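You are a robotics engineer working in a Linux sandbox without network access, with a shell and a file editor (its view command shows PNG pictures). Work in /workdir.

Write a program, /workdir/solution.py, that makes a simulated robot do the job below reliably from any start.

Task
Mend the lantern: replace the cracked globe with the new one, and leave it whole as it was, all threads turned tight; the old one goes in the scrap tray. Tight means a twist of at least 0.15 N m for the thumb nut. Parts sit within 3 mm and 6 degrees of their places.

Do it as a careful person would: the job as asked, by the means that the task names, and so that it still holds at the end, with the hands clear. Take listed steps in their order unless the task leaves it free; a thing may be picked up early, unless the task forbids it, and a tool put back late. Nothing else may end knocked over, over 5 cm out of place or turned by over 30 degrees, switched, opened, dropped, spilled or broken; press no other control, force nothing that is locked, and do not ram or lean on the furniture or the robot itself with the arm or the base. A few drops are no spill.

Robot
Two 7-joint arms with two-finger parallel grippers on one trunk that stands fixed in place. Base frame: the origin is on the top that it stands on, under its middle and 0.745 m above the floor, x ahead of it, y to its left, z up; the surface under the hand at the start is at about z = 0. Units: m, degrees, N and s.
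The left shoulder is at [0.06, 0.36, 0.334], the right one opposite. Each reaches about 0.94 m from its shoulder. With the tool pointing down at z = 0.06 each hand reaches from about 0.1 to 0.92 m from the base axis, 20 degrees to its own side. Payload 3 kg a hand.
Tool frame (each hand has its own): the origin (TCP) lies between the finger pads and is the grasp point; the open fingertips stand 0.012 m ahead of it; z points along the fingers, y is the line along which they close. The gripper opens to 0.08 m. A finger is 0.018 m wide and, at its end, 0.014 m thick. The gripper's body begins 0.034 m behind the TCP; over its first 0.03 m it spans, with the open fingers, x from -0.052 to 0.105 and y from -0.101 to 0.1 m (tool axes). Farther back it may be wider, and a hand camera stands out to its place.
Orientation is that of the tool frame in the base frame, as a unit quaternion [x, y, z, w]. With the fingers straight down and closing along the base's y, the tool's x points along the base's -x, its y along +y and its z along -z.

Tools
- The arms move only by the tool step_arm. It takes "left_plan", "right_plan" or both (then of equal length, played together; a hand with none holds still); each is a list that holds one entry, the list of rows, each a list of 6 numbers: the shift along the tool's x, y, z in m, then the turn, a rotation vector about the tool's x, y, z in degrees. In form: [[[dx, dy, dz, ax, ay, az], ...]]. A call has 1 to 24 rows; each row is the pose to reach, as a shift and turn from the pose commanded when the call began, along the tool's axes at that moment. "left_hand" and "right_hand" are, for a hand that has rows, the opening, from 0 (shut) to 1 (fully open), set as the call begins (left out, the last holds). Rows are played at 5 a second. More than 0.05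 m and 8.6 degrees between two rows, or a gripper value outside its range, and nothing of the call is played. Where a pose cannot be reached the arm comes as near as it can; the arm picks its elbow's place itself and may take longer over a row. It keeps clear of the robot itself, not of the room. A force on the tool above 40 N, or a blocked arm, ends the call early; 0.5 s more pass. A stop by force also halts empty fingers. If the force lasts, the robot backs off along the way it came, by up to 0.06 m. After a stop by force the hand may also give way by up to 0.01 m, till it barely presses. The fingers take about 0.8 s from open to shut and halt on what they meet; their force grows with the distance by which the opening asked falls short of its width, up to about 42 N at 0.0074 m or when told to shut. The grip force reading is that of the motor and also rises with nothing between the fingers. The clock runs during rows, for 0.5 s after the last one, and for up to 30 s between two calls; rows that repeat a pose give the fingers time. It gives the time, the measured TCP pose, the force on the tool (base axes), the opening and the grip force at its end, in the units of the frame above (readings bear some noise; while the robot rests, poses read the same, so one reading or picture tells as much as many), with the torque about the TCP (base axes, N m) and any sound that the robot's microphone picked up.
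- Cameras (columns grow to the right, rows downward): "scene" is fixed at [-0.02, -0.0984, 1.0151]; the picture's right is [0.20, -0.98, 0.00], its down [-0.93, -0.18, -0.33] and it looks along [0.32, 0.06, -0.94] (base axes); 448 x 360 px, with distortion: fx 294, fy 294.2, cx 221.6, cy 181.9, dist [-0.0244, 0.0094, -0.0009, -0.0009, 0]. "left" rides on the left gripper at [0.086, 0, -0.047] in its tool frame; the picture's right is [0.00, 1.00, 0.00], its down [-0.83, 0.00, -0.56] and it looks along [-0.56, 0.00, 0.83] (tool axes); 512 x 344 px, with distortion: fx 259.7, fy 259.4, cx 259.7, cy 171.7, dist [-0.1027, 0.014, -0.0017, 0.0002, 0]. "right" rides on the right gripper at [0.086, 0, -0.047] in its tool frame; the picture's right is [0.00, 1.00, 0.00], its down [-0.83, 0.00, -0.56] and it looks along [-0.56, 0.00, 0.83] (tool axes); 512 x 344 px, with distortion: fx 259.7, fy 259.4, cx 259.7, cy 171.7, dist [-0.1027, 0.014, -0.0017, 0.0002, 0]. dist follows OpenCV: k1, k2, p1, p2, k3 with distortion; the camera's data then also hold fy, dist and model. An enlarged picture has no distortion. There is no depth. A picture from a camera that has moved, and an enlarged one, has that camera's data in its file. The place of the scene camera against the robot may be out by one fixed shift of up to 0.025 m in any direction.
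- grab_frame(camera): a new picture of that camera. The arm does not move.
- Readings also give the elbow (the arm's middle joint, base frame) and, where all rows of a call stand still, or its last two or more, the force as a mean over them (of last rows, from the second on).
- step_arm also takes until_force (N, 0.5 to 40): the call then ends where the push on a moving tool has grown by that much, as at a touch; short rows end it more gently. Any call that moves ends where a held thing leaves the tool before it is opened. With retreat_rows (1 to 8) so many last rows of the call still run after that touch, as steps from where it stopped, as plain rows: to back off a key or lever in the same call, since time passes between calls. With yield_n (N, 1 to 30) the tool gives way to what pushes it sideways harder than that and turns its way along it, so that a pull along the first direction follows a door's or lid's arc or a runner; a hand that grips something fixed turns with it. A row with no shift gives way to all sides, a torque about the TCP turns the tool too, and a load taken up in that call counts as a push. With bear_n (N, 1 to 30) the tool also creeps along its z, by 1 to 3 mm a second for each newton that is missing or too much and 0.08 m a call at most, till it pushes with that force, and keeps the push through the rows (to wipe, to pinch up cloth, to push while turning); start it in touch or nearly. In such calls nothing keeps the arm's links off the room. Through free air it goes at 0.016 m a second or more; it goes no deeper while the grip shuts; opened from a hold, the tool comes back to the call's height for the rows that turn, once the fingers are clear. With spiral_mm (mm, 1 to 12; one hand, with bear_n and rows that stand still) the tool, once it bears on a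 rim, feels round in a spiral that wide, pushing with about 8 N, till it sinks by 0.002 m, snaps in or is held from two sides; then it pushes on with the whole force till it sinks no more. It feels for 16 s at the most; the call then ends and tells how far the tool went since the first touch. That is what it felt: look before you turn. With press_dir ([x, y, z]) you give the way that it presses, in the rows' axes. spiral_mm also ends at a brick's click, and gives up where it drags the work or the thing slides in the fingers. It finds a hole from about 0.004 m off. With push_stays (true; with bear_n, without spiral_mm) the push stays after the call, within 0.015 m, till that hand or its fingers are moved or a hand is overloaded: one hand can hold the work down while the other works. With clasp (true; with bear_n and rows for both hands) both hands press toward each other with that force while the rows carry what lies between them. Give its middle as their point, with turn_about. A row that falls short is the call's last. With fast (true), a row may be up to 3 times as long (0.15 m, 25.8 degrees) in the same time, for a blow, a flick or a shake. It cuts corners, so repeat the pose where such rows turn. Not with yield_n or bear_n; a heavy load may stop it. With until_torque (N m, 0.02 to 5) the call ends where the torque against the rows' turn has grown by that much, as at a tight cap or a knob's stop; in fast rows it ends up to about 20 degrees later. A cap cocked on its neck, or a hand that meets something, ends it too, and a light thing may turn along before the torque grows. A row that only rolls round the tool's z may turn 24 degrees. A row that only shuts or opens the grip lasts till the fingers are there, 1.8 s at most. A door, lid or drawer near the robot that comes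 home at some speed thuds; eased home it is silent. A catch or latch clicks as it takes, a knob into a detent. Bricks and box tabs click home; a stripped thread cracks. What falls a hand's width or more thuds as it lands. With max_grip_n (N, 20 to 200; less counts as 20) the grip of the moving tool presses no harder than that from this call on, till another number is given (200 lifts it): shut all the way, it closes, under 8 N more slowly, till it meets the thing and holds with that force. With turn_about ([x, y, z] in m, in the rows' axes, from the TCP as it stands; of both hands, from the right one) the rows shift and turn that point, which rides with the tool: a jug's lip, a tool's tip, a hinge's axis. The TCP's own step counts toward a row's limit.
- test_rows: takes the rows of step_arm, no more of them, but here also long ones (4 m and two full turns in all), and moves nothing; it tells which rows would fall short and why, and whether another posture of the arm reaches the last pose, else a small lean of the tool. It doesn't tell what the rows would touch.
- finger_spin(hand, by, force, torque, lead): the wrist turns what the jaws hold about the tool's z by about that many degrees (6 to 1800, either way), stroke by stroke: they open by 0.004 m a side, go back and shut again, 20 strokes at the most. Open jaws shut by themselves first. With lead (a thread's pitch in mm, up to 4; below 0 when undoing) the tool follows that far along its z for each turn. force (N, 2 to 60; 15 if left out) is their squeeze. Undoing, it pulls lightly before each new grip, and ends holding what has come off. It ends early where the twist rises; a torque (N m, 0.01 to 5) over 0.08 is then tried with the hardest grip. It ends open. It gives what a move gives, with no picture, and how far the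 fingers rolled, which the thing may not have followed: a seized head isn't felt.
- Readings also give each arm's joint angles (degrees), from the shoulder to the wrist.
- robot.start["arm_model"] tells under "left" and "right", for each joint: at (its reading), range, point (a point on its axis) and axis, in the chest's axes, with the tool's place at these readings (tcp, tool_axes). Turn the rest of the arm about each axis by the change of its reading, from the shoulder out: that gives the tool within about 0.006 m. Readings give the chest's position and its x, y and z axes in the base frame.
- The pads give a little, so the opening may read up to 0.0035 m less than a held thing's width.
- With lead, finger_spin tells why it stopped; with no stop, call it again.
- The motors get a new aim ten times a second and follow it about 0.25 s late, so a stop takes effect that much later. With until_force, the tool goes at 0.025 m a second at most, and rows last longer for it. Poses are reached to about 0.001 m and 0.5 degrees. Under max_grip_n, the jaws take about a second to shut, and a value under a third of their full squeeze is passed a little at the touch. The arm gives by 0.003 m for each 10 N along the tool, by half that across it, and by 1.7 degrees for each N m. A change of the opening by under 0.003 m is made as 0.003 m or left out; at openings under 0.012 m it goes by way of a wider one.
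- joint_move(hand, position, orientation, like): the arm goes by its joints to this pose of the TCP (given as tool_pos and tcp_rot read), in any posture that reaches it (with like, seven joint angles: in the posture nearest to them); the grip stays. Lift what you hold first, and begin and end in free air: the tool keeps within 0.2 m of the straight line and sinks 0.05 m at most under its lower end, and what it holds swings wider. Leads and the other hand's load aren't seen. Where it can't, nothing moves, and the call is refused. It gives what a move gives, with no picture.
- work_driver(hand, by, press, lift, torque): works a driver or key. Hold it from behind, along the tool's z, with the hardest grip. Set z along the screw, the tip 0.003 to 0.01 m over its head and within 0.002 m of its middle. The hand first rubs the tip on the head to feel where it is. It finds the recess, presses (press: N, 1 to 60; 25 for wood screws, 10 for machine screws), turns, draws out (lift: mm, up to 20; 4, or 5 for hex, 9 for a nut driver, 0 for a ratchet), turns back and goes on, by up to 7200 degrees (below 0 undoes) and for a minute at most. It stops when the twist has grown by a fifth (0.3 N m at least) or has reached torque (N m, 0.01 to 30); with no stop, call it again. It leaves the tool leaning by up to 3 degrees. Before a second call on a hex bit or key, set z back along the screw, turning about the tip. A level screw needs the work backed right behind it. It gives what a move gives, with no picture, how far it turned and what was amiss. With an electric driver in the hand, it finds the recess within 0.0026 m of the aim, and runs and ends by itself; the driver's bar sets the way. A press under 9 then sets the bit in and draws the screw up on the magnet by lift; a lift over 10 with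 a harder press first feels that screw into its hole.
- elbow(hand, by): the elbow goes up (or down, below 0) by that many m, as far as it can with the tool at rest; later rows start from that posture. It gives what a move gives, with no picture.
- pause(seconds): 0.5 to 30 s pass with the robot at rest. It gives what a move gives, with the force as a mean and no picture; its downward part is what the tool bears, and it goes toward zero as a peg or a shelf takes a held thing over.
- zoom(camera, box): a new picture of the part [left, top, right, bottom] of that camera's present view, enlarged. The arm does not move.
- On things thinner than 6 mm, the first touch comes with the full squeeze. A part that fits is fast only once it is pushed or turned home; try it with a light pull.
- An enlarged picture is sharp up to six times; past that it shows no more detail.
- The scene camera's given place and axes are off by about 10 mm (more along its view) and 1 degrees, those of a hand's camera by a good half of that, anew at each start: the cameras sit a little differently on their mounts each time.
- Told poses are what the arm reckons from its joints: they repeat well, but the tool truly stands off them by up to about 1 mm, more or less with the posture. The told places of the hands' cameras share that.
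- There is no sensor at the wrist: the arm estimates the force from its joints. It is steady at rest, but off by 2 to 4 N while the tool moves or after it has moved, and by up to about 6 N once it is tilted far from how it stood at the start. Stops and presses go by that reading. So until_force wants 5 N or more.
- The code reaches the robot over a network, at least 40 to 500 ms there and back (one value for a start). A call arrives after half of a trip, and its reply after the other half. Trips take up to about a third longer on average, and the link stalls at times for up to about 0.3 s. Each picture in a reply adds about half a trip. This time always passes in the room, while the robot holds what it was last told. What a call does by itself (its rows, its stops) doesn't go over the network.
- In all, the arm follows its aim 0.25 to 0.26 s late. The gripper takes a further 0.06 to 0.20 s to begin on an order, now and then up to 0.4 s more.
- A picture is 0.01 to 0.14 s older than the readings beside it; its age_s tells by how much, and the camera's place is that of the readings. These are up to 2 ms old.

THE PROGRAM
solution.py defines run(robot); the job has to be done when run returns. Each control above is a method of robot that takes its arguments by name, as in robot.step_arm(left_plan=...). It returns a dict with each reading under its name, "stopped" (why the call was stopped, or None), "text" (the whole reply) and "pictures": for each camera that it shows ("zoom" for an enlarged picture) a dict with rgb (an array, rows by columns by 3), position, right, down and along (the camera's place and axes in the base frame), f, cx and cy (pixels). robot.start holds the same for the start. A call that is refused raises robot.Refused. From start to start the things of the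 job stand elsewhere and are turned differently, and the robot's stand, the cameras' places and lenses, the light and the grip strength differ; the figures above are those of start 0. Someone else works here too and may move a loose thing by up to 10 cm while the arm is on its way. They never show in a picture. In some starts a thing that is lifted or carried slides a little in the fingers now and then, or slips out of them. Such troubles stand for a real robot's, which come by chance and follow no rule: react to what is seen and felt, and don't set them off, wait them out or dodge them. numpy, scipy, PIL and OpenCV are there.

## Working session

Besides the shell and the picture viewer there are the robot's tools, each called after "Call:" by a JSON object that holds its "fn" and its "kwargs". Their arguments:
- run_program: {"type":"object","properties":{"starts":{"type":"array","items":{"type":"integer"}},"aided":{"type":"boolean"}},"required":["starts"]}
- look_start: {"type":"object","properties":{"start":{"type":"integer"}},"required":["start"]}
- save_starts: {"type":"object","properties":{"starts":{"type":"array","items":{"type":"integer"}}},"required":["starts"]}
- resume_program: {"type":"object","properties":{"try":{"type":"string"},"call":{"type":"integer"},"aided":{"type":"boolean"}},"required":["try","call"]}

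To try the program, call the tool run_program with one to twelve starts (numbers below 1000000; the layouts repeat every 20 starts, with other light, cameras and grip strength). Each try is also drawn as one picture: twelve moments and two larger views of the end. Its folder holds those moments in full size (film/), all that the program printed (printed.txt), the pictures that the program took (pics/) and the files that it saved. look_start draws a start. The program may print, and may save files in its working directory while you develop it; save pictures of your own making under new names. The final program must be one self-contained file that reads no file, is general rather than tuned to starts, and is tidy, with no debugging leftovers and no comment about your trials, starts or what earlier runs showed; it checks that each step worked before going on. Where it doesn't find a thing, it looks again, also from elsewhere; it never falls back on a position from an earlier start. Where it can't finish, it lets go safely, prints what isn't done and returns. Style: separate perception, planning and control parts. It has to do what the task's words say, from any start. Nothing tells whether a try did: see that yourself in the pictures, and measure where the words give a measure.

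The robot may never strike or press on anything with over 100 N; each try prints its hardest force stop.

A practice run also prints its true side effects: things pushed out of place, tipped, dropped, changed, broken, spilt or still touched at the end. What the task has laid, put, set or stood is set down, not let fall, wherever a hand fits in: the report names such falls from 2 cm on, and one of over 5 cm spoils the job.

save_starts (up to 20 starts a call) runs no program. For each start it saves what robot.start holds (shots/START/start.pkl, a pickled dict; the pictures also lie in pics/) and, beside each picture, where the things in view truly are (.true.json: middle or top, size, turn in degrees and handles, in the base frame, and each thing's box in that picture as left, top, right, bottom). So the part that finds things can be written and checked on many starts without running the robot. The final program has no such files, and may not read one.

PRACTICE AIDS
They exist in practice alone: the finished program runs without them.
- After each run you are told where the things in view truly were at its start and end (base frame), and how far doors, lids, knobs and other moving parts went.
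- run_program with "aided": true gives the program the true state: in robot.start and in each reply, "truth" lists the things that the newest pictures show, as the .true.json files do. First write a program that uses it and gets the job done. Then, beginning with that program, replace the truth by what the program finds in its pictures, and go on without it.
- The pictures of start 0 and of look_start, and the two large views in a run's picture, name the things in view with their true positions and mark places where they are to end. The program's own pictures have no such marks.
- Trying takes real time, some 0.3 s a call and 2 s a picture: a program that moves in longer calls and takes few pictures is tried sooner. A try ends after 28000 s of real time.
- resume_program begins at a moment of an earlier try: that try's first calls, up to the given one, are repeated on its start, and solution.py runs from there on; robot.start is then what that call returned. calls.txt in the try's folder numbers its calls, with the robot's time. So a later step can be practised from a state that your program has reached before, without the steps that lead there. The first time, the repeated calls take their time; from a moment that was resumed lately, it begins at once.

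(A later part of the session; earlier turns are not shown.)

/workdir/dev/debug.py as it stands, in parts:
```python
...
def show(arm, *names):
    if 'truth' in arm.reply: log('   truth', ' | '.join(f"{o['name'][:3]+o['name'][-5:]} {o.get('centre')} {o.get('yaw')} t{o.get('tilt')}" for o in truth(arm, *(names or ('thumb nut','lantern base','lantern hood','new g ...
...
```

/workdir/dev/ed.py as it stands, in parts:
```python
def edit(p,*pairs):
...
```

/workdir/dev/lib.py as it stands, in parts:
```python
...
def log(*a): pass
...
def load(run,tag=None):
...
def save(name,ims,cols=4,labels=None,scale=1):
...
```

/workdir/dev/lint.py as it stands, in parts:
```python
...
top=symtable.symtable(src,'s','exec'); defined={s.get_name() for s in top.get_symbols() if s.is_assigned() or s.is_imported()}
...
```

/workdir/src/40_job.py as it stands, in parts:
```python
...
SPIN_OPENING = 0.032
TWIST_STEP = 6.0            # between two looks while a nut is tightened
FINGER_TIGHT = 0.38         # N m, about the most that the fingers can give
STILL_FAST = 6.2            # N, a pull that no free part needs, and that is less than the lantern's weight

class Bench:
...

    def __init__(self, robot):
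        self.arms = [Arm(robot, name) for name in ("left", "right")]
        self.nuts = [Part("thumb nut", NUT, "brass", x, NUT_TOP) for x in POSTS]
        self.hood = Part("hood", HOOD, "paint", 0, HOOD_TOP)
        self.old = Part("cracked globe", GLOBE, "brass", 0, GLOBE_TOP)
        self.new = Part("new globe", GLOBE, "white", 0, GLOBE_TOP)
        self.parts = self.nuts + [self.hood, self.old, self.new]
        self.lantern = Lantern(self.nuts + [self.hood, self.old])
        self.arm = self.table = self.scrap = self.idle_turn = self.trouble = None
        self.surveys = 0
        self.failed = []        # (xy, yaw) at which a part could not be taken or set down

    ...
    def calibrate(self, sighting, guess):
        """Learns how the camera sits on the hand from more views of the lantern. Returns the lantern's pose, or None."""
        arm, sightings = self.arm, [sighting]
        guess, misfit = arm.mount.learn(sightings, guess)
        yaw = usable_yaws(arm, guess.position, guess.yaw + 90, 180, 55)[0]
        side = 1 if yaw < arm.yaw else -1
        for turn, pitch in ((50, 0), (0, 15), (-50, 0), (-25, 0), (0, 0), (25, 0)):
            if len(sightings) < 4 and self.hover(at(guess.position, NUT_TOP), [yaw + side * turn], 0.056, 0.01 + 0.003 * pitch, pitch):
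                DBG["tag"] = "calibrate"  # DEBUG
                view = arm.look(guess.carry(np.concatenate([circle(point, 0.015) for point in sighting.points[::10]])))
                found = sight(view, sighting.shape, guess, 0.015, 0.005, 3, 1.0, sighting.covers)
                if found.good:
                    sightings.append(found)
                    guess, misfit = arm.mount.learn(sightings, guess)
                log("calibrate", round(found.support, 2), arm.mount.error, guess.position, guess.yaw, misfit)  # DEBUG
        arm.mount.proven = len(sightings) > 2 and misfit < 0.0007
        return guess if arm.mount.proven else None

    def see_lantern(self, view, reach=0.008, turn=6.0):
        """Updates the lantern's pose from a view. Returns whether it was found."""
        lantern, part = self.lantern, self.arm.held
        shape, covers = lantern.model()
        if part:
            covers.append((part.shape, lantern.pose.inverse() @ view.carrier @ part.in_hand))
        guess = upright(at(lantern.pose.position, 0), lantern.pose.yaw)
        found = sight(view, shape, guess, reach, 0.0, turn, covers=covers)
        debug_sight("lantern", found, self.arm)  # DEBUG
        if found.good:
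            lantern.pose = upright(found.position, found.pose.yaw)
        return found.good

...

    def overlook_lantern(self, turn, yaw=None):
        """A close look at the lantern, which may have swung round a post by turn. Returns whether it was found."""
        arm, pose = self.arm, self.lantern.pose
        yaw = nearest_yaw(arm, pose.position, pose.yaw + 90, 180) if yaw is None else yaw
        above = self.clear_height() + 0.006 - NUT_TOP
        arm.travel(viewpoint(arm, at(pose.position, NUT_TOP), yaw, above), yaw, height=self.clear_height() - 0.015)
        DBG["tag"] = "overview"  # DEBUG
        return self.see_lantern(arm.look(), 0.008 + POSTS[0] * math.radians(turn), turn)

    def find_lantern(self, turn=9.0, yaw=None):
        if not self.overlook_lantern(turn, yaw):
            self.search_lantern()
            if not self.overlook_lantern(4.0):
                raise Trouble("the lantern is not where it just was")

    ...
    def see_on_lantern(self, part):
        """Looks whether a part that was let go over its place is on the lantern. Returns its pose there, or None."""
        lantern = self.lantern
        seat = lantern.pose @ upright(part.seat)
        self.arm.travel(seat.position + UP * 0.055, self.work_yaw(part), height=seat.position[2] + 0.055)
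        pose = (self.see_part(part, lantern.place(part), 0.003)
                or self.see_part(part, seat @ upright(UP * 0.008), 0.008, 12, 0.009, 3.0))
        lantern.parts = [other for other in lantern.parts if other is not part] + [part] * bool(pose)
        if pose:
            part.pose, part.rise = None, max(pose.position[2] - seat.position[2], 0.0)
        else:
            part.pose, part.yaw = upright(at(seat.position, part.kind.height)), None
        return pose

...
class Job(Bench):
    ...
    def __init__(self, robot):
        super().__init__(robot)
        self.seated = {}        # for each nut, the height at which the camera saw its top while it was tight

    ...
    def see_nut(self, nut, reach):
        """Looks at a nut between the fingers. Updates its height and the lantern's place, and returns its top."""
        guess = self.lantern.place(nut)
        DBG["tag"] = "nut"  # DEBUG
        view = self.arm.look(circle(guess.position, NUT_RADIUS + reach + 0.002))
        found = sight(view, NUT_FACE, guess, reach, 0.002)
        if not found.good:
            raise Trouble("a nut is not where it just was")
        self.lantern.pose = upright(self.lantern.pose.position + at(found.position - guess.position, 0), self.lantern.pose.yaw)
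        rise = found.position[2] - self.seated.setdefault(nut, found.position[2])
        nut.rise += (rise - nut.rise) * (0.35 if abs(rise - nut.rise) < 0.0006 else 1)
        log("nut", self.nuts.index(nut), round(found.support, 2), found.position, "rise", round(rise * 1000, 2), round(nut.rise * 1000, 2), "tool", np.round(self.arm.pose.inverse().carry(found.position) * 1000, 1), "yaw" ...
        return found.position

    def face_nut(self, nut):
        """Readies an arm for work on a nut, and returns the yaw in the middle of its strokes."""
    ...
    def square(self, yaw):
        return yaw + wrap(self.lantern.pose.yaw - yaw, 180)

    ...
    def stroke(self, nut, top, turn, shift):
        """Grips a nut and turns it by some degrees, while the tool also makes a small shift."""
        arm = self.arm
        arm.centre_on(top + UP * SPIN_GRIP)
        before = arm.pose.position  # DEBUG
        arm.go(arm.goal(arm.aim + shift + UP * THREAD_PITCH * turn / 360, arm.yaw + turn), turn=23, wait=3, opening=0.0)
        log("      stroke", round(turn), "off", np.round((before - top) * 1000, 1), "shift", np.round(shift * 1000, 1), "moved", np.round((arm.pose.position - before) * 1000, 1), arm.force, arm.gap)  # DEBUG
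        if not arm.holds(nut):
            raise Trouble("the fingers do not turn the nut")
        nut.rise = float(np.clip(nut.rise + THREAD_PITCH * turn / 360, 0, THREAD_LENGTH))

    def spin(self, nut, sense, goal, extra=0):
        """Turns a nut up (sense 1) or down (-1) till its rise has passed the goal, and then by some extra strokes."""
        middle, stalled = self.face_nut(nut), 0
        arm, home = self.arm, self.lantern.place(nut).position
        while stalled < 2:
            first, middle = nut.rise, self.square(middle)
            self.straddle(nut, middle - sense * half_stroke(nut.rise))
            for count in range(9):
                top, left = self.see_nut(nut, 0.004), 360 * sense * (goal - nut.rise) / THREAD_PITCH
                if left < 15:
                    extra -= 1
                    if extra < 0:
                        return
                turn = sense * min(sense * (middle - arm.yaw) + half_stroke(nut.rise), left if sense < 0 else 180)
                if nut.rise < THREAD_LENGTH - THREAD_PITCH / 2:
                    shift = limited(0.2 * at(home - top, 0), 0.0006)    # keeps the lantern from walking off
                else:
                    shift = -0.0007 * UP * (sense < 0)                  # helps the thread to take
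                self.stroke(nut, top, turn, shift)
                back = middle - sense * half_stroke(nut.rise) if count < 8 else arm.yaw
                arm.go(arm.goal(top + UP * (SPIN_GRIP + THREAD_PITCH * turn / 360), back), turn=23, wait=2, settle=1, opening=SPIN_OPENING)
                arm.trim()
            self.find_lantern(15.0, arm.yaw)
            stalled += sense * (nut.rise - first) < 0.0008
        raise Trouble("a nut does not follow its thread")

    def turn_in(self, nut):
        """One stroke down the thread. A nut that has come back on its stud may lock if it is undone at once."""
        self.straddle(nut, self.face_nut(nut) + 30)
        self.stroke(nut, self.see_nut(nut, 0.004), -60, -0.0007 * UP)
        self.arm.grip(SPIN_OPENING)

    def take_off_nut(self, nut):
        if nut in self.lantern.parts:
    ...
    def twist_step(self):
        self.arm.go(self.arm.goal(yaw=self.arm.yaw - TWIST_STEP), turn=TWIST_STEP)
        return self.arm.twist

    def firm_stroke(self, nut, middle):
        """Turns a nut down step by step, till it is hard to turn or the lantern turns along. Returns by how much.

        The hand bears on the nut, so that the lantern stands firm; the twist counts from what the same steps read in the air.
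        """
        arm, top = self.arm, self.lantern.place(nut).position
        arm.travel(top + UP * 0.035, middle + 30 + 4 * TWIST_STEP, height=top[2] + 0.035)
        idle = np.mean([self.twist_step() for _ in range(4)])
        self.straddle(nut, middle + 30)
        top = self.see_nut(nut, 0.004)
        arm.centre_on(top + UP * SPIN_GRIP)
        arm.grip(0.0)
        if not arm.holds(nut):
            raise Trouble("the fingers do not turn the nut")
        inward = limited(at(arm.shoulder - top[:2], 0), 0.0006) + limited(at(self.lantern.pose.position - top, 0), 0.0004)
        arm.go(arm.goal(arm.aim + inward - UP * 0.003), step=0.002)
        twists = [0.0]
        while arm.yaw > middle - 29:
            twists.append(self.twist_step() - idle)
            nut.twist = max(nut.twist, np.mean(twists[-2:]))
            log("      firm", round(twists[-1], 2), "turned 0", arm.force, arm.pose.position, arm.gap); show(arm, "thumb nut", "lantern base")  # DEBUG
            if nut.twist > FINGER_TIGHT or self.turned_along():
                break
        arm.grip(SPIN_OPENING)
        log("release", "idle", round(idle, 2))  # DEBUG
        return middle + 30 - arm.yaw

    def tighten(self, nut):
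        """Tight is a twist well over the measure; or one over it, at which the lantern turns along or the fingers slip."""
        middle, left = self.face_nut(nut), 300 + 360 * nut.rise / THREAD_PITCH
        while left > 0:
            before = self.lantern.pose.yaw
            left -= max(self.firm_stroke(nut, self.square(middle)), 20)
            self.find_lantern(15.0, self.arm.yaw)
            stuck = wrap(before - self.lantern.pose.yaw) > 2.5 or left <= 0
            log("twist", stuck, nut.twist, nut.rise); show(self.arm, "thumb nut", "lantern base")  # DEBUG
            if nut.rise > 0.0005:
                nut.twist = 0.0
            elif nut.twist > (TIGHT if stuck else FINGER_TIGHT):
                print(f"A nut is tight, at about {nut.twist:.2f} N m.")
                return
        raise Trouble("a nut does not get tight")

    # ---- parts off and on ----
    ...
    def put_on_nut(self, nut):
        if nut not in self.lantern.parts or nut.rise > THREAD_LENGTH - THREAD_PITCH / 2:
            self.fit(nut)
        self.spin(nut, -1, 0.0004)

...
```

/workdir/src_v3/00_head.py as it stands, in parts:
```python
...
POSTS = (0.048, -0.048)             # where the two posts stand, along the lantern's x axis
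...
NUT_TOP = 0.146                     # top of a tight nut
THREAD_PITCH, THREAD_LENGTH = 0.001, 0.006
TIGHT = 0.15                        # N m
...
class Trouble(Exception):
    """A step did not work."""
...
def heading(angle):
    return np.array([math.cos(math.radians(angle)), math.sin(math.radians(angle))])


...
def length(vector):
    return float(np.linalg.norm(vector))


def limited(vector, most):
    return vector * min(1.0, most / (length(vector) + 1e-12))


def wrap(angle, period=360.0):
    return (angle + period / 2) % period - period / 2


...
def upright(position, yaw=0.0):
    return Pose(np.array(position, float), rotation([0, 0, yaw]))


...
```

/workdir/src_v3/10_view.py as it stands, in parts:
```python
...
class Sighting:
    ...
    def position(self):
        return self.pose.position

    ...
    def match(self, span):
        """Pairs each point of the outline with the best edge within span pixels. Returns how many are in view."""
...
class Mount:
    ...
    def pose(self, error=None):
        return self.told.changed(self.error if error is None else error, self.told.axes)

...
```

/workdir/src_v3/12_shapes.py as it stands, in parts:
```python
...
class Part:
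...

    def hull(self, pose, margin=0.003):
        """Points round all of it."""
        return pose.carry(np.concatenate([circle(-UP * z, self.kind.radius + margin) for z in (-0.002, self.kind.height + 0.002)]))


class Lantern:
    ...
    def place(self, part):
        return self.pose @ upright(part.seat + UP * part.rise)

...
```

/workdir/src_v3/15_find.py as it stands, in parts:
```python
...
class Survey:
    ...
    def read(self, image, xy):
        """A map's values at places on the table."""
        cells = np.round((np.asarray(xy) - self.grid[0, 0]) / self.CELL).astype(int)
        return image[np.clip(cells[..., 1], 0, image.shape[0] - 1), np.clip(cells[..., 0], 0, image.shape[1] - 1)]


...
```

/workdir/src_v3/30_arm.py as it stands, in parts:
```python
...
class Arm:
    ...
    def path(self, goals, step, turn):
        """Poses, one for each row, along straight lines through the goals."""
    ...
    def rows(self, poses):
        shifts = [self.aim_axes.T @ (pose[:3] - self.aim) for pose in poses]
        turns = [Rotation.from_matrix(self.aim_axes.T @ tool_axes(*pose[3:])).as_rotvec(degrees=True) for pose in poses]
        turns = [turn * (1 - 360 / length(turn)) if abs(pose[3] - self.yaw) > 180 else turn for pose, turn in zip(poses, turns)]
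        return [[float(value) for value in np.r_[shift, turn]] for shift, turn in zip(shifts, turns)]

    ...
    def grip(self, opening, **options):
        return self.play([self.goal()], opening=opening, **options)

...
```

```bash
cd /workdir && cat dev/lib.py && cat > dev/t34.py <<'EOF'
exec(open('/workdir/dev/lib.py').read())
run=sys.argv[1]
vs=load(run)
for i,v in enumerate(vs):
    if v['tag']!='nut': continue
    T=[o for o in v['truth'] or [] if 'centre' in o]; b=[o for o in T if o['name']=='lantern base']
    if not b: continue
    b=b[0]
    s=''
    for o in T:
        d=np.array(o['centre'][:2])-b['centre'][:2]
        if o['name']=='thumb nut' and length(d)<0.052: s+=' nut%d rel %4d z %.4f'%(int(d@heading(b['yaw'])<0),wrap(o['yaw']-b['yaw']),o['centre'][2])
        if o['name'] in('lantern hood','new globe','cracked globe') and length(d)<0.02: s+=' %s z %.4f'%(o['name'][:9],o['centre'][2])
    if v['clock']<60 or v['clock']>870: print(i,round(v['clock']),b['yaw'],s)
print(vs[10].keys()); print(vs[10]['truth'])
EOF
python3 dev/t34.py 041_start406 | cut -c1-900
```

```text
# offline helpers: exec sources, load saved views
import glob,pickle,sys,os
import numpy as np, cv2
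exec(''.join(open(f).read() for f in sorted(glob.glob('/workdir/src/*.py'))),globals())
np.set_printoptions(precision=4, suppress=True, linewidth=200)
def log(*a): pass
SC=[]
def debug_scores(x): SC.append(np.round(x,2))
def load(run,tag=None):
    out=[]
    with open(f'/workdir/runs/{run}/views.pkl','rb') as f:
        try:
            while True:
                v=pickle.load(f)
                if tag is None or v['tag'].startswith(tag): out.append(v)
        except EOFError: pass
    return out
def mkview(v,mount=None):
    pic=dict(v['pic']); pic['rgb']=cv2.imdecode(pic['rgb'],1)
    return View(pic,Pose(*v['pose']),Pose(*(mount or v['mount'])),v['gap'])
def save(name,ims,cols=4,labels=None,scale=1):
    ims=[np.clip(i,0,255).astype(np.uint8) for i in ims]; ims=[np.dstack([i]*3) if i.ndim==2 else i for i in ims]
    ims=[cv2.resize(i,None,fx=scale,fy=scale,interpolation=cv2.INTER_AREA) for i in ims]
    h=max(i.shape[0] for i in ims); w=max(i.shape[1] for i in ims); rows=-(-len(ims)//cols)
    out=np.zeros((rows*h,cols*w,3),np.uint8)
    for k,i in enumerate(ims):
        i=np.ascontiguousarray(i)
        if labels: cv2.putText(i,str(labels[k]),(3,13),0,0.45,(255,255,0),1)
        out[k//cols*h:k//cols*h+i.shape[0],k%cols*w:k%cols*w+i.shape[1]]=i
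    cv2.imwrite(name,out[...,::-1])
def things(vs):
    T={}
    for v in vs:
        for o in v['truth'] or []:
            if 'centre' in o: T[o['name']]=o
    return T
def draw(im,view,pts,col=(255,0,255)):
    for p in view.project(np.asarray(pts).reshape(-1,3)):
        if 0<=p[0]<im.shape[1] and 0<=p[1]<im.shape[0]: im[int(p[1]+.5)%im.shape[0],int(p[0]+.5)%im.shape[1]]=col

def overlay(s,k=3,pad=12,size=None):
    w=s.view; pts,_=s.outline(s.pose); px=w.project(s.pose.carry(pts)); px=px[w.holds(px)]
    lo=np.maximum(px.min(0)-pad,0).astype(int); hi=np.minimum(px.max(0)+pad,[w.width,w.height]).astype(int)
    if size: k=min(size[0]/(hi-lo)[0],size[1]/(hi-lo)[1])
    im=np.ascontiguousarray(np.clip(cv2.resize(w.rgb[lo[1]:hi[1],lo[0]:hi[0]],None,fx=k,fy=k,interpolation=cv2.INTER_CUBIC),0,255).astype(np.uint8))
    f=lambda p:tuple(np.round((p-lo+0.5)*k-0.5).astype(int).tolist())
    for p in px: cv2.circle(im,f(p),1,(255,0,0),-1)
    if len(getattr(s,'points',[])):
        q=w.project(s.pose.carry(s.points))
        for p,e in zip(q,s.errors(s.pose)):
            if abs(e)<0.7: cv2.circle(im,f(p),1,(0,255,255),-1)
    return im
9 40 -47.0  lantern h z 0.1430 nut1 rel    0 z 0.1390 nut0 rel    0 z 0.1390 cracked g z 0.0900
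10 45 -47.0  lantern h z 0.1430 nut1 rel    0 z 0.1390 nut0 rel   66 z 0.1390 cracked g z 0.0900
11 52 -47.0  lantern h z 0.1430 nut1 rel    0 z 0.1390 nut0 rel  134 z 0.1400 cracked g z 0.0900
12 57 -47.0  lantern h z 0.1430 nut1 rel    0 z 0.1390 nut0 rel -158 z 0.1400 cracked g z 0.0900
119 880 -42.0  new globe z 0.0900 lantern h z 0.1430 nut0 rel -122 z 0.1450
120 888 -42.0  new globe z 0.0900 lantern h z 0.1430 nut0 rel  144 z 0.1450
121 893 -42.0  new globe z 0.0900 lantern h z 0.1430 nut0 rel   48 z 0.1450
122 898 -42.0  new globe z 0.0900 lantern h z 0.1430 nut0 rel  -48 z 0.1440
123 903 -42.0  new globe z 0.0900 lantern h z 0.1430 nut0 rel -144 z 0.1440
124 908 -43.0  new globe z 0.0900 lantern h z 0.1430 nut0 rel  120 z 0.1440
125 915 -42.0  new globe z 0.0900 lantern h z 0.1430 nut0 rel   24 z 0.1440
126 920 -43.0  new globe z 0.0900 lantern h z 0.1430 nut0 rel  -71 z 0.1430
127 926 -43.0  new globe z 0.0900 lantern h z 0.1430 nut0 rel -167 z 0.1430
129 938 -43.0  new globe z 0.0900 lantern h z 0.1430 nut0 rel   98 z 0.1430
130 945 -44.0  new globe z 0.0900 lantern h z 0.1430 nut0 rel    7 z 0.1430
131 950 -44.0  new globe z 0.0900 lantern h z 0.1430 nut0 rel  -85 z 0.1420
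132 955 -44.0  new globe z 0.0900 lantern h z 0.1430 nut0 rel -175 z 0.1420
133 959 -44.0  new globe z 0.0900 lantern h z 0.1430 nut0 rel   98 z 0.1420
134 966 -45.0  new globe z 0.0900 lantern h z 0.1430 nut0 rel   13 z 0.1420
135 972 -45.0  new globe z 0.0900 lantern h z 0.1430 nut0 rel  -71 z 0.1410
136 978 -46.0  new globe z 0.0900 lantern h z 0.1430 nut0 rel -152 z 0.1410
137 983 -46.0  new globe z 0.0900 lantern h z 0.1430 nut0 rel  128 z 0.1410
139 996 -46.0  new globe z 0.0900 lantern h z 0.1430 nut0 rel   48 z 0.1410
140 1002 -46.0  new globe z 0.0900 lantern h z 0.1430 nut0 rel  -27 z 0.1400
141 1008 -47.0  new globe z 0.0900 lantern h z 0.1430 nut0 rel -103 z 0.1400
142 1014 -47.0  new globe z 0.0900 lantern h z 0.1430 nut0 rel -177 z 0.1400
143 1020 -48.0  new globe z 0.0900 lantern h z 0.1430 nut0 rel  109 z 0.1400
144 1026 -49.0  new globe z 0.0900 lantern h z 0.1430 nut0 rel   39 z 0.1400
145 1033 -49.0  new globe z 0.0900 lantern h z 0.1430 nut0 rel  -33 z 0.1390
146 1039 -50.0  new globe z 0.0900 lantern h z 0.1430 nut0 rel -103 z 0.1390
147 1044 -70.0  new globe z 0.0900 lantern h z 0.1430 nut0 rel -136 z 0.1390
163 1172 -70.0  new globe z 0.0900 lantern h z 0.1430 nut1 rel -157 z 0.1450 nut0 rel -136 z 0.1390
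164 1180 -70.0  new globe z 0.0900 lantern h z 0.1430 nut1 rel  107 z 0.1450 nut0 rel -136 z 0.1390
165 1185 -70.0  new globe z 0.0900 lantern h z 0.1430 nut1 rel   10 z 0.1450 nut0 rel -136 z 0.1390
166 1190 -71.0  new globe z 0.0900 lantern h z 0.1430 nut1 rel  -85 z 0.1440 nut0 rel -136 z 0.1390
167 1196 -70.0  new globe z 0.0900 lantern h z 0.1430 nut1 rel  177 z 0.1440 nut0 rel -137 z 0.1390
168 1203 -70.0  new globe z 0.0900 lantern h z 0.1430 nut1 rel   82 z 0.1440 nut0 rel -137 z 0.1390
169 1210 -70.0  new globe z 0.0900 lantern h z 0.1430 nut1 rel  -13 z 0.1440 nut0 rel -136 z 0.1390
170 1215 -71.0  new globe z 0.0900 lantern h z 0.1430 nut1 rel -109 z 0.1430 nut0 rel -136 z 0.1390
171 1222 -71.0  new globe z 0.0900 lantern h z 0.1430 nut1 rel  155 z 0.1430 nut0 rel -136 z 0.1390
173 1237 -71.0  new globe z 0.0900 lantern h z 0.1430 nut1 rel   58 z 0.1430 nut0 rel -136 z 0.1390
174 1242 -71.0  new globe z 0.0900 lantern h z 0.1430 nut1 rel  -36 z 0.1430 nut0 rel -136 z 0.1390
175 1248 -71.0  new globe z 0.0900 lantern h z 0.1430 nut1 rel -130 z 0.1420 nut0 rel -136 z 0.1390
176 1253 -71.0  new globe z 0.0900 lantern h z 0.1430 nut1 rel  138 z 0.1420 nut0 rel -136 z 0.1390
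177 1260 -72.0  new globe z 0.0900 lantern h z 0.1430 nut1 rel   49 z 0.1420 nut0 rel -136 z 0.1390
178 1265 -71.0  new globe z 0.0900 lantern h z 0.1430 nut1 rel  -41 z 0.1420 nut0 rel -137 z 0.1390
179 1271 -72.0  new globe z 0.0900 lantern h z 0.1430 nut1 rel -127 z 0.1410 nut0 rel -136 z 0.1390
180 1277 -71.0  new globe z 0.0900 lantern h z 0.1430 nut1 rel  149 z 0.1410 nut0 rel -137 z 0.1390
181 1282 -72.0  new globe z 0.0900 lantern h z 0.1430 nut1 rel   66 z 0.1410 nut0 rel -136 z 0.1390
183 1295 -71.0  new globe z 0.0900 lantern h z 0.1430 nut1 rel  -18 z 0.1410 nut0 rel -137 z 0.1390
184 1304 -71.0  new globe z 0.0900 lantern h z 0.1430 nut1 rel -101 z 0.1400 nut0 rel -136 z 0.1390
185 1310 -71.0  new globe z 0.0900 lantern h z 0.1430 nut1 rel -178 z 0.1400 nut0 rel -136 z 0.1390
186 1317 -71.0  new globe z 0.0900 lantern h z 0.1430 nut1 rel  104 z 0.1400 nut0 rel -136 z 0.1390
187 1322 -71.0  new globe z 0.0900 lantern h z 0.1430 nut1 rel   29 z 0.1400 nut0 rel -136 z 0.1390
188 1329 -71.0  new globe z 0.0900 lantern h z 0.1430 nut1 rel  -47 z 0.1400 nut0 rel -136 z 0.1390
189 1334 -71.0  new globe z 0.0900 lantern h z 0.1430 nut1 rel -119 z 0.1390 nut0 rel -136 z 0.1390
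190 1339 -91.0  new globe z 0.0900 lantern h z 0.1430 nut1 rel -169 z 0.1400 nut0 rel -136 z 0.1390
194 1366 -92.0  new globe z 0.0900 lantern h z 0.1430 nut1 rel -170 z 0.1390 nut0 rel -136 z 0.1390
195 1370 -150.0  new globe z 0.0930 lantern h z 0.1460 nut1 rel -172 z 0.1420 nut0 rel -136 z 0.1420
203 1406 -158.0  new globe z 0.0900 lantern h z 0.1430 nut1 rel -173 z 0.1390 nut0 rel -137 z 0.1390
204 1410 -171.0  new globe z 0.0900 lantern h z 0.1430 nut1 rel -173 z 0.1390 nut0 rel -136 z 0.1390
205 1418 141.0  new globe z 0.0900 lantern h z 0.1430 nut1 rel -172 z 0.1390 nut0 rel -136 z 0.1390
dict_keys(['n', 'tag', 'hand', 'pic', 'pose', 'mount', 'gap', 'clock', 'truth', 'wood'])
[{'name': 'lantern base', 'centre': [0.31, -0.005, 0.071], 'size': [0.12, 0.12, 0.141], 'yaw': -47.0, 'tilt': 0, 'foot_top_z': [0.0, 0.141]}, {'name': 'new globe', 'centre': [0.225, 0.221, 0.042], 'size': [0.056, 0.056, 0.075], 'yaw': 135.0, 'tilt': 0, 'foot_top_z': [0.004, 0.079]}, {'name': 'lantern hood', 'centre': [0.31, -0.005, 0.143], 'size': [0.118, 0.068, 0.041], 'yaw': -47.0, 'tilt': 0, 'foot_top_z': [0.122, 0.163]}, {'name': 'thumb nut', 'centre': [0.278, 0.03, 0.139], 'size': [0.025, 0.025, 0.014], 'yaw': -47.0, 'tilt': 0, 'foot_top_z': [0.132, 0.146]}, {'name': 'thumb nut', 'centre': [0.343, -0.04, 0.139], 'size': [0.025, 0.025, 0.014], 'yaw': 19.0, 'tilt': 0, 'foot_top_z': [0.132, 0.146]}, {'name': 'cracked globe', 'centre': [0.31, -0.005, 0.09], 'size': [0.056, 0.056, 0.075], 'yaw': -47.0, 'tilt': 0, 'foot_top_z': [0.052, 0.127]}, {'name': 'scrap tray', 'top': [0.336, -0.206
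```

```bash
cd /workdir && cat runs/040_start401/printed.txt; ls runs/040_start401 runs/040_start401/pics | head -20; wc -l runs/040_start40{1,2,5,6}/calls.txt; sed -n 200,215p runs/040_start401/calls.txt | cut -c1-250
```

```text
Trouble: a nut does not follow its thread
A nut is tight, at about 0.39 N m.
A nut is tight, at about 0.32 N m.
The lantern is mended.
runs/040_start401:
calls.txt
film
film.png
pics
printed.txt
solution.py

runs/040_start401/pics:
000_left.json
000_left.png
000_right.json
000_right.png
000_scene.json
000_scene.png
006_left.json
006_left.png
008_left.json
008_left.png
011_left.json
 1235 runs/040_start401/calls.txt
 1107 runs/040_start402/calls.txt
  930 runs/040_start405/calls.txt
 1148 runs/040_start406/calls.txt
 4420 total
200 315.6 s step_arm
201 317.7 s step_arm
202 317.8 s zoom
203 318.9 s step_arm
204 320.0 s step_arm
205 321.0 s step_arm
206 323.2 s step_arm
207 325.2 s step_arm
208 325.4 s zoom
209 327.3 s step_arm
210 329.3 s step_arm
211 329.4 s zoom
212 331.4 s step_arm
213 333.4 s step_arm
214 333.5 s zoom
215 334.7 s step_arm
```

```bash
cd /workdir && cat > dev/t35.py <<'EOF'
# supports of overview sightings; displacement of the nut from stroke to stroke
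import re,glob,os,sys,pickle
import numpy as np
exec(open('/workdir/dev/lib.py').read())
sups=[];disp=[]
for d in sorted(glob.glob('runs/02[247]*')+glob.glob('runs/038*')+glob.glob('runs/041*')):
    f=d+'/log.txt'
    if not os.path.exists(f) or not os.path.exists(d+'/views.pkl'): continue
    vs={v['n']:v for v in load(os.path.basename(d))}
    last=None
    for l in open(f):
        m=re.match(r'\s+#(\d+) \[(\d+)\] lantern sup (\S+) \[\s*(\S+)\s+(\S+)\s+(\S+)\s*\] yaw (\S+)',l)
        if m:
            v=vs.get(int(m.group(1))) 
            v2=[x for x in (vs.get(int(m.group(1))-1),v) if x and abs(x['clock']-int(m.group(2)))<1]
            if v2 and v2[-1]['tag']=='overview':
                b=[o for o in v2[-1]['truth'] or [] if o['name']=='lantern base']
                if b: sups.append((float(m.group(3)),abs(wrap(float(m.group(7))-b[0]['yaw'],180)),os.path.basename(d)))
            last=None
        m=re.match(r'nut (\d) (\S+) \[\s*(\S+)\s+(\S+)\s+(\S+)\s*\]',l)
        if m:
            p=np.array([float(m.group(3)),float(m.group(4))])
            if last is not None: disp.append((round(length(p-last)*1000,1),os.path.basename(d)))
            last=p
        if l.startswith(('STEP','TROUBLE')): last=None
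good=np.array([s[0] for s in sups if s[1]<3]); print(len(good),np.percentile(good,[0,0.5,1,2,5,50]))
print('low good',sorted([s for s in sups if s[1]<3])[:12])
print('wrong',sorted([s for s in sups if s[1]>=3]))
D=np.array([x[0] for x in disp]); print(len(D),np.percentile(D,[50,90,99,99.9])); print(sorted(disp)[-14:])
EOF
python3 dev/t35.py | cut -c1-900
```

```text
871 [0.63   0.6635 0.677  0.7    0.74   0.84  ]
low good [(0.63, 0.30000000000001137, '038_start200'), (0.64, 0.30000000000001137, '041_start401'), (0.65, 0.39999999999997726, '038_start200'), (0.65, 0.6000000000000227, '038_start200'), (0.66, 0.30000000000001137, '038_start200'), (0.67, 0.0, '027_start115'), (0.67, 0.19999999999998863, '038_start200'), (0.67, 0.19999999999998863, '038_start200'), (0.67, 0.8999999999999773, '027_start115'), (0.68, 0.0, '027_start114'), (0.68, 0.0, '038_start200'), (0.68, 0.6999999999999886, '038_start200')]
wrong [(0.32, 53.69999999999999, '041_start406'), (0.43, 3.8000000000000114, '022_start118'), (0.49, 31.5, '041_start406'), (0.5, 20.599999999999994, '041_start406'), (0.56, 27.599999999999994, '041_start406'), (0.56, 28.200000000000003, '041_start406'), (0.59, 27.400000000000006, '041_start406')]
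2483 [0.4   0.9   1.6   3.477]
[(1.7, '027_start113'), (1.7, '027_start116'), (1.8, '038_start204'), (1.9, '027_start116'), (2.0, '027_start130'), (2.1, '027_start116'), (2.1, '027_start130'), (2.4, '027_start130'), (2.5, '027_start116'), (2.6, '024_start102'), (2.7, '038_start219'), (4.2, '041_start406'), (4.7, '041_start406'), (6.2, '041_start406')]
```

```bash
cd /workdir && ls runs/040_start401/pics | wc -l; ls runs/040_start401/pics | grep zoom | head -4; cat runs/040_start401/pics/$(ls runs/040_start401/pics | grep zoom | grep json | sed -n 10p); python3 - <<'EOF'
import re
L=[l.split() for l in open('/workdir/runs/040_start401/calls.txt') if re.match(r'\d+ ',l)]
s=''.join({'zoom':'z','grab_frame':'G','joint_move':'J','test_rows':'','step_arm':''}[l[3]]+('[%d]'%float(l[1]) if l[3]=='grab_frame' else '') for l in L)
print(s)
L=[l.split() for l in open('/workdir/runs/040_start406/calls.txt') if re.match(r'\d+ ',l)]
s=''.join({'zoom':'z','grab_frame':'G','joint_move':'J','test_rows':'','step_arm':''}[l[3]]+('[%d]'%float(l[1]) if l[3]=='grab_frame' else '') for l in L)
print(s)
EOF
```

```text
666
021_zoom.json
021_zoom.png
024_zoom.json
024_zoom.png
{"position": [0.087, 0.0377, 0.1995], "right": [-0.5486, 0.8361, 0.0013], "down": [0.6923, 0.4534, 0.5614], "along": [0.4688, 0.3089, -0.8276], "f": 1204.4, "cx": 320.3, "cy": -343.9, "age_s": 0.037}JJG[8]G[9]G[12]G[14]G[19]zzzJJG[42]G[46]zzzG[61]zzzzzzzzzG[115]zzzzzzzzzG[174]zzzzzzzzzG[235]zzG[250]zG[272]G[294]zG[301]zzzzzzzzzG[358]zzzzzzzzzG[419]zzzzzzzzzG[480]zzzzzzzzzG[546]zzzzzzzzzG[606]G[611]zG[623]zzzzzzzzzG[692]zzzG[713]zG[734]G[756]zG[764]zG[788]G[808]zJJG[827]zG[851]G[871]zzzG[904]G[910]G[924]G[933]zzzG[977]G[984]G[997]zJJzzG[1053]G[1064]G[1072]zG[1079]zzzzzzzzzG[1141]zzzzzzzzzG[1199]zzzzzzzzzG[1279]G[1288]G[1294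]zG[1301]zzzzzzzzzG[1362]zzzzzzzzzG[1421]zzzzG[1447]zG[1461]G[1462]G[1463]G[1465]G[1466]G[1467]G[1469]G[1470]G[1471]G[1473]G[1477]zG[1494]G[1496]G[1497]G[1498]G[1500]G[1501]G[1503]G[1504]G[1505]G[1506]G[1510]zG[1525]G[1527]G[1528]G[1529]G[1531]G[1532]G[1533]G[1535]G[1536]G[1537]G[1541]zG[1558]G[1559]G[1560]G[1562]G[1563]G[1564]G[1566]G[1567]G[1568]G[1570]G[1574]zG[1592]G[1593]G[1594]G[1596]G[1597]G[1598]G[1600]G[1601]G[1602]G[1604]G[1607]zG[1623]G[1624]G[1625]G[1627]G[1628]G[1629]G[1631]G[1632]G[1633]G[1634]G[1638]zG[1654]G[1655]G[1656]G[1658]G[1659]G[1660]G[1661]G[1666]G[1669]zG[1686]G[1688]G[1689]G[1690]G[1692]G[1693]G[1694]G[1696]G[1697]G[1698]G[1702]zG[1718]G[1719]G[1721]G[1722]G[1723]G[1725]G[1726]G[1727]G[1729]G[1730]G[1733]zG[1750]G[1752]G[1753]G[1754]G[1756]G[1757]G[1758]G[1760]G[1761]G[1762]G[1766]
JJG[7]G[9]G[11]G[14]G[18]zzzG[33]zzzzzzzzzG[96]zzzzzzzzzG[151]zzzzzzzzzG[211]zzG[227]zG[249]G[271]zG[279]zzzzzzzzzG[342]zzzzzzzzzG[403]zzzzzzzzzG[463]zzG[478]zG[504]G[528]zG[536]zG[556]G[576]zG[584]zJG[608]G[629]zJJG[648]G[652]zzzzzG[696]G[700]G[713]G[722]zJzzG[764]G[774]G[776]G[788]zJJzzG[842]G[851]G[860]zG[867]zzzzzzzzzG[931]zzzzzzzzzG[995]zzzzzzzzzG[1077]G[1088]G[1095]zG[1102]zzzzzzzzzG[1167]zzzzzzzzzG[1234]zzzzzzzzG[1284]zG[1300]G[1301]G[1303]G[1304]G[1306]G[1307]G[1309]G[1310]G[1315]G[1318]zG[1339]G[1341]G[1343]G[1344]G[1346]G[1348]G[1349]G[1351]G[1353]G[1354]G[1358]zG[1375]G[1376]G[1378]G[1380]G[1381]G[1383]G[1385]G[1386]G[1388]G[1390]G[1394]zG[1409]G[1411]G[1413]G[1414]G[1419]zG[1435]G[1437]G[1439]G[1440]G[1442]G[1446]zG[1461]G[1463]G[1464]G[1466]G[1468]G[1470]G[1474]zG[1492]G[1493]G[1495]G[1496]G[1498]G[1502]zG[1518]G[1520]G[1522]G[1524]G[1525]G[1529]zG[1545]G[1546]G[1548]G[1550]G[1551]G[1553]G[1555]G[1556]G[1558]G[1560]G[1564]zG[1581]G[1583]G[1584]G[1586]G[1587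]G[1589]G[1593]zG[1608]G[1610]G[1612]G[1613]G[1615]G[1616]G[1621]zG[1640]G[1641]G[1643]G[1644]G[1646]G[1648]G[1652]zG[1671]G[1672]G[1674]G[1675]G[1677]G[1679]G[1680]G[1682]G[1683]G[1685]G[1689]G[1695]zG[1714]G[1715]G[1717]G[1719]G[1720]G[1722]G[1724]G[1728]
```

```bash
cd /workdir && cat > dev/t36.py <<'EOF'
# heights of the nut between the fingers, from the saved pictures of an unaided run
exec(open('/workdir/dev/lib.py').read())
import json,re
run,t0,t1=sys.argv[1],float(sys.argv[2]),float(sys.argv[3])
calls={int(l.split()[0]):float(l.split()[1]) for l in open(f'runs/{run}/calls.txt') if re.match(r'\d+ ',l)}
kinds=[(int(l.split()[0]),float(l.split()[1]),l.split()[3]) for l in open(f'runs/{run}/calls.txt') if re.match(r'\d+ ',l)]
zt=[t for n,t,k in kinds if k=='zoom']
fs=sorted(glob.glob(f'runs/{run}/pics/*_zoom.png'),key=lambda f:int(os.path.basename(f).split('_')[0]))
print(len(zt),len(fs))
ims=[];lab=[]
for f,t in zip(fs,zt):
    if t0<=t<=t1:
        j=json.load(open(f[:-3]+'json')); im=cv2.imread(f)[...,::-1]
        ims.append(im); lab.append('%d z%.1f'%(t,j['position'][2]*1000))
print(lab)
save('my/t36.png',ims,cols=8,labels=lab,scale=0.25)
EOF
python3 dev/t36.py 040_start401 300 715
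```

```text
170 170
['309 z198.6', '313 z199.1', '317 z198.6', '325 z199.0', '329 z198.8', '333 z199.7', '339 z199.0', '343 z199.6', '351 z199.4', '364 z200.0', '369 z199.9', '374 z200.6', '380 z200.6', '388 z200.5', '396 z200.6', '404 z201.1', '410 z201.6', '414 z201.9', '426 z200.9', '431 z202.2', '437 z202.6', '444 z203.1', '452 z202.5', '458 z204.2', '463 z204.2', '469 z203.3', '474 z203.6', '487 z204.2', '496 z204.9', '504 z204.1', '510 z204.3', '517 z205.4', '525 z205.1', '531 z204.1', '536 z204.0', '541 z204.7', '553 z204.7', '558 z205.1', '565 z204.4', '571 z204.1', '576 z204.5', '581 z205.4', '587 z204.7', '593 z204.2', '599 z204.6', '617 z204.7', '629 z204.7', '638 z204.5', '644 z204.7', '650 z203.9', '659 z204.0', '664 z204.3', '670 z204.7', '676 z204.5', '683 z204.8', '700 z204.6', '706 z204.1', '711 z204.2']
```

```bash
cd /workdir && cat > dev/t37.py <<'EOF'
# camera height minus counted height, absolute and relative to the first reading
import re,glob,os,sys
import numpy as np
A=[];R=[];rows=[]
for d in sorted(glob.glob('runs/02[247]*')+glob.glob('runs/038*')+glob.glob('runs/04[1-9]*')):
    f=d+'/log.txt'
    if not os.path.exists(f): continue
    step=0; first={}; cur=None; out={}
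    for l in open(f):
        m=re.match(r'STEP (\d+)',l)
        if m: step=int(m.group(1)); count={1:0.,2:0.,7:6.,8:6.}.get(step)
        if step not in (1,2,7,8): continue
        m=re.match(r'nut (\d) (\S+) \[\s*(\S+)\s+(\S+)\s+(\S+)\s*\]',l)
        if m:
            k=int(m.group(1)); z=float(m.group(5))*1000; first.setdefault(k,z)
            if 0<=count<=6 and not(step<3 and count==6): out.setdefault(step,[]).append((z-146-count,z-first[k]-count))
        m=re.match(r'\s+stroke (\S+)',l)
        if m: count=min(count+float(m.group(1))/360,6.)
    for s,v in out.items():
        v=np.array(v); A+=list(v[:,0]); R+=list(v[:,1]); rows.append((round(np.median(v[-6:,0]),2),round(np.median(v[-6:,1]),2),round(v[:,0].min(),2),round(v[:,0].max(),2),os.path.basename(d),s))
for n,x in (('abs',A),('rel',R)): print(n,len(x),np.round(np.std(x),2),np.round(np.percentile(x,[0,0.5,5,50,95,99.5,100]),2))
rows.sort(); print(*[tuple(map(lambda q:q if isinstance(q,(str,int)) else float(q),r)) for r in rows[:6]+rows[-8:]],sep='\n')
EOF
python3 dev/t37.py; grep -n "def half_stroke" -A6 src/20_plan.py
```

```text
abs 2683 0.2 [-1.08 -0.58 -0.33  0.03  0.34  0.57  0.69]
rel 2683 0.2 [-0.81 -0.6  -0.3   0.04  0.33  0.63  0.79]
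(-0.38, -0.38, -0.63, 0.06, '024_start106', 8)
(-0.36, -0.56, -0.61, -0.05, '024_start108', 8)
(-0.33, -0.43, -0.54, 0.18, '024_start108', 7)
(-0.32, -0.12, -0.61, -0.17, '038_start219', 7)
(-0.31, -0.01, -1.08, -0.1, '041_start401', 8)
(-0.3, 0.3, -0.5, -0.09, '024_start102', 7)
(0.25, -0.25, -0.08, 0.36, '038_start200', 7)
(0.28, 0.18, 0.09, 0.43, '024_start132', 1)
(0.29, 0.09, -0.03, 0.44, '027_start120', 1)
(0.29, 0.09, -0.0, 0.56, '041_start408', 7)
(0.3, 0.1, -0.02, 0.55, '041_start408', 1)
(0.33, 0.13, 0.02, 0.6, '041_start408', 8)
(0.41, 0.01, 0.16, 0.63, '022_start112', 2)
(0.48, 0.58, 0.39, 0.69, '041_start406', 8)
65:def half_stroke(rise):
66-    """How far to either side fingers on a nut can swing before they meet the hood's dome."""
67-    return float(np.clip(33 + 3500 * rise, 33, 48))
68-
69-
70-def pitch_in_hand(part):
71-    """The tool's pitch at which a held part is upright."""
```

```bash
cd /workdir && rm -rf src_v4 && cp -r src src_v4
python3 - <<'EOF'
from dev.ed import edit
edit('src/40_job.py',
('''STILL_FAST = 6.2 ''','''HEIGHT_DOUBT = 0.0008       # by so much the camera may misjudge a part's height; a nut's counted turns are finer
STILL_FAST = 6.2 '''),
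('''    def see_lantern(self, view, reach=0.008, turn=6.0):
        """Updates the lantern's pose from a view. Returns whether it was found."""
''','''    def see_lantern(self, view, reach=0.008, turn=6.0, support=0.0):
        """Updates the lantern's pose from a view. Returns whether it was found, with at least some support."""
'''),
('''        if found.good:
            lantern.pose = upright(found.position, found.pose.yaw)
        return found.good
''','''        if not found.good or found.support < support:
            return False
        lantern.pose = upright(found.position, found.pose.yaw)
        return True
'''),
('''    def overlook_lantern(self, turn, yaw=None):''','''    def overlook_lantern(self, turn, yaw=None, support=0.0):'''),
('''0.008 + POSTS[0] * math.radians(turn), turn)''','''0.008 + POSTS[0] * math.radians(turn), turn, support)'''),
('''        if not self.overlook_lantern(turn, yaw):
''','''        if not self.overlook_lantern(turn, yaw, 0.68):  # a lantern that has swung farther may still fit in part
'''),
('''            part.pose, part.rise = None, max(pose.position[2] - seat.position[2], 0.0)
''','''            part.pose, rise = None, max(pose.position[2] - seat.position[2], 0.0)
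            part.rise = rise if abs(rise - part.rise) > 2 * HEIGHT_DOUBT else part.rise
'''),
('''    def __init__(self, robot):
        super().__init__(robot)
        self.seated = {}        # for each nut, the height at which the camera saw its top while it was tight

''',''),
('''        """Looks at a nut between the fingers. Updates its height and the lantern's place, and returns its top."""
''','''        """Looks at a nut between the fingers, and returns its top. Updates the lantern's place, and a rise that is clearly wrong."""
'''),
('''        rise = found.position[2] - self.seated.setdefault(nut, found.position[2])
        nut.rise += (rise - nut.rise) * (0.35 if abs(rise - nut.rise) < 0.0006 else 1)
''','''        miss = found.position[2] - NUT_TOP - nut.rise
        rise = miss + nut.rise  # DEBUG
        nut.rise += (miss - np.clip(miss, -HEIGHT_DOUBT, HEIGHT_DOUBT)) / 2
'''),
('''        nut.rise = float(np.clip(nut.rise + THREAD_PITCH * turn / 360, 0, THREAD_LENGTH))
''','''        nut.count(turn)
'''),
('''            first, middle = nut.rise, self.square(middle)
''','''            first, yaw, middle = nut.rise, self.lantern.pose.yaw, self.square(middle)
'''),
('''                top, left = self.see_nut(nut, 0.004), 360 * sense * (goal - nut.rise) / THREAD_PITCH
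                if left < 15:
''','''                last, top = self.lantern.place(nut).position, self.see_nut(nut, 0.004)
                if count and length((top - last)[:2]) > 0.003:          # the lantern may have swung round
                    break
                left = 360 * sense * (goal - nut.rise) / THREAD_PITCH
                if left < 15:
'''),
('''                if nut.rise < THREAD_LENGTH - THREAD_PITCH / 2:
                    shift = limited(''','''                if top[2] < NUT_TOP + THREAD_LENGTH - THREAD_PITCH / 2:
                    shift = limited('''),
('''            stalled += sense * (nut.rise - first) < 0.0008
''','''            if sense < 0 and nut.rise < 2 * HEIGHT_DOUBT and wrap(yaw - self.lantern.pose.yaw) > 10:
                nut.rise = 0.0                                          # it is on its seat
                return
            stalled += sense * (nut.rise - first) < 0.0008
'''),
('''        arm.grip(SPIN_OPENING)
        log("release", "idle", round(idle, 2))  # DEBUG
''','''        arm.grip(SPIN_OPENING)
        log("release", "idle", round(idle, 2))  # DEBUG
'''),
('''            twists.append(self.twist_step() - idle)
''','''            twists.append(self.twist_step() - idle)
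            nut.count(-TWIST_STEP)
'''),
('''        middle, left = self.face_nut(nut), 300 + 360 * nut.rise / THREAD_PITCH
        while left > 0:
            before = self.lantern.pose.yaw
            left -= max(self.firm_stroke(nut, self.square(middle)), 20)
            self.find_lantern(15.0, self.arm.yaw)
            stuck = wrap(before - self.lantern.pose.yaw) > 2.5 or left <= 0
            log("twist", stuck, nut.twist, nut.rise); show(self.arm, "thumb nut", "lantern base")  # DEBUG
            if nut.rise > 0.0005:
                nut.twist = 0.0
            elif nut.twist > (TIGHT if stuck else FINGER_TIGHT):
                print(f"A nut is tight, at about {nut.twist:.2f} N m.")
                return
        raise Trouble("a nut does not get tight")
''','''        middle, left, swing = self.face_nut(nut), 360 * (nut.rise + 2 * HEIGHT_DOUBT) / THREAD_PITCH, 0.0
        while left > 0 and swing < 2.5 and nut.twist <= FINGER_TIGHT:
            before = self.lantern.pose.yaw
            left -= self.firm_stroke(nut, self.square(middle))
            self.find_lantern(15.0, self.arm.yaw)
            swing = wrap(before - self.lantern.pose.yaw)
            log("twist", swing, nut.twist, nut.rise); show(self.arm, "thumb nut", "lantern base")  # DEBUG
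        if nut.rise > THREAD_PITCH / 2 or nut.twist < TIGHT:
            nut.twist = 0.0
            raise Trouble("a nut does not get tight")
        print(f"A nut is tight, at about {nut.twist:.2f} N m.")
'''),
('''self.spin(nut, -1, 0.0004)''','''self.spin(nut, -1, 0.0003)'''),
)
edit('src/12_shapes.py',
('''    def hull(self, pose, margin=0.003):''','''    def count(self, turn):
        """Follows a nut up its thread by some degrees."""
        self.rise = float(np.clip(self.rise + THREAD_PITCH * turn / 360, 0, THREAD_LENGTH))

    def hull(self, pose, margin=0.003):'''))
EOF
grep -n "seated" src/* dev/*.py build.sh | head; cat build.sh final.sh; diff src_v4/40_job.py src/40_job.py | head -5; ls dev
```

```text
dev/debug.py:34:            parts=[dict(rise=p.rise,yaw=p.yaw,pose=p.pose and tuple(p.pose),in_hand=p.in_hand and tuple(p.in_hand),on=p in job.lantern.parts,seated=job.seated.get(p)) for p in job.parts],
dev/embed.py:22:        if d['seated']: job.seated[p]=d['seated']
dev/state.py:19:        if d['seated']: job.seated[p]=d['seated']
#!/bin/bash
# build.sh [extra files]: development build with debug hooks
cat src/*.py dev/debug.py "$@" > solution.py && python3 -m py_compile solution.py && echo built
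#!/bin/bash
# final.sh: tidy build without debug hooks
python3 - <<'P'
import glob,re
parts=[''.join(l for l in open(f) if not l.rstrip().endswith('# DEBUG')).strip('\n') for f in sorted(glob.glob('src/*.py'))]
open('solution.py','w').write('\n\n\n'.join(parts)+'\n')
P
python3 -m py_compile solution.py && python3 dev/lint.py solution.py; grep -n "DBG\|debug\|log(\"\|show(\|truth\|open(" solution.py; wc -l solution.py; awk 'length>135' solution.py | wc -l
10a11
> HEIGHT_DOUBT = 0.0008       # by so much the camera may misjudge a part's height; a nut's counted turns are finer
126,127c127,128
<     def see_lantern(self, view, reach=0.008, turn=6.0):
<         """Updates the lantern's pose from a view. Returns whether it was found."""
base.py
debug.py
e1.py
e10.py
e11.py
e12.py
e13.py
e2.py
e3.py
e4.py
e5.py
e6.py
e7.py
e8.py
e9.py
ed.py
embed.py
lib.py
lint.py
moves.py
p1.py
s1.py
state.py
t1.py
t10.py
t11.py
t12.py
t13.py
t14.py
t15.py
t16.py
t2.py
t20.py
t21.py
t22.py
t23.py
t3.py
t30.py
t31.py
t32.py
t33.py
t34.py
t35.py
t36.py
t37.py
t4.py
t5.py
t6.py
t7.py
t8.py
t9.py
tr.sh
tw.py
vis0.py
```

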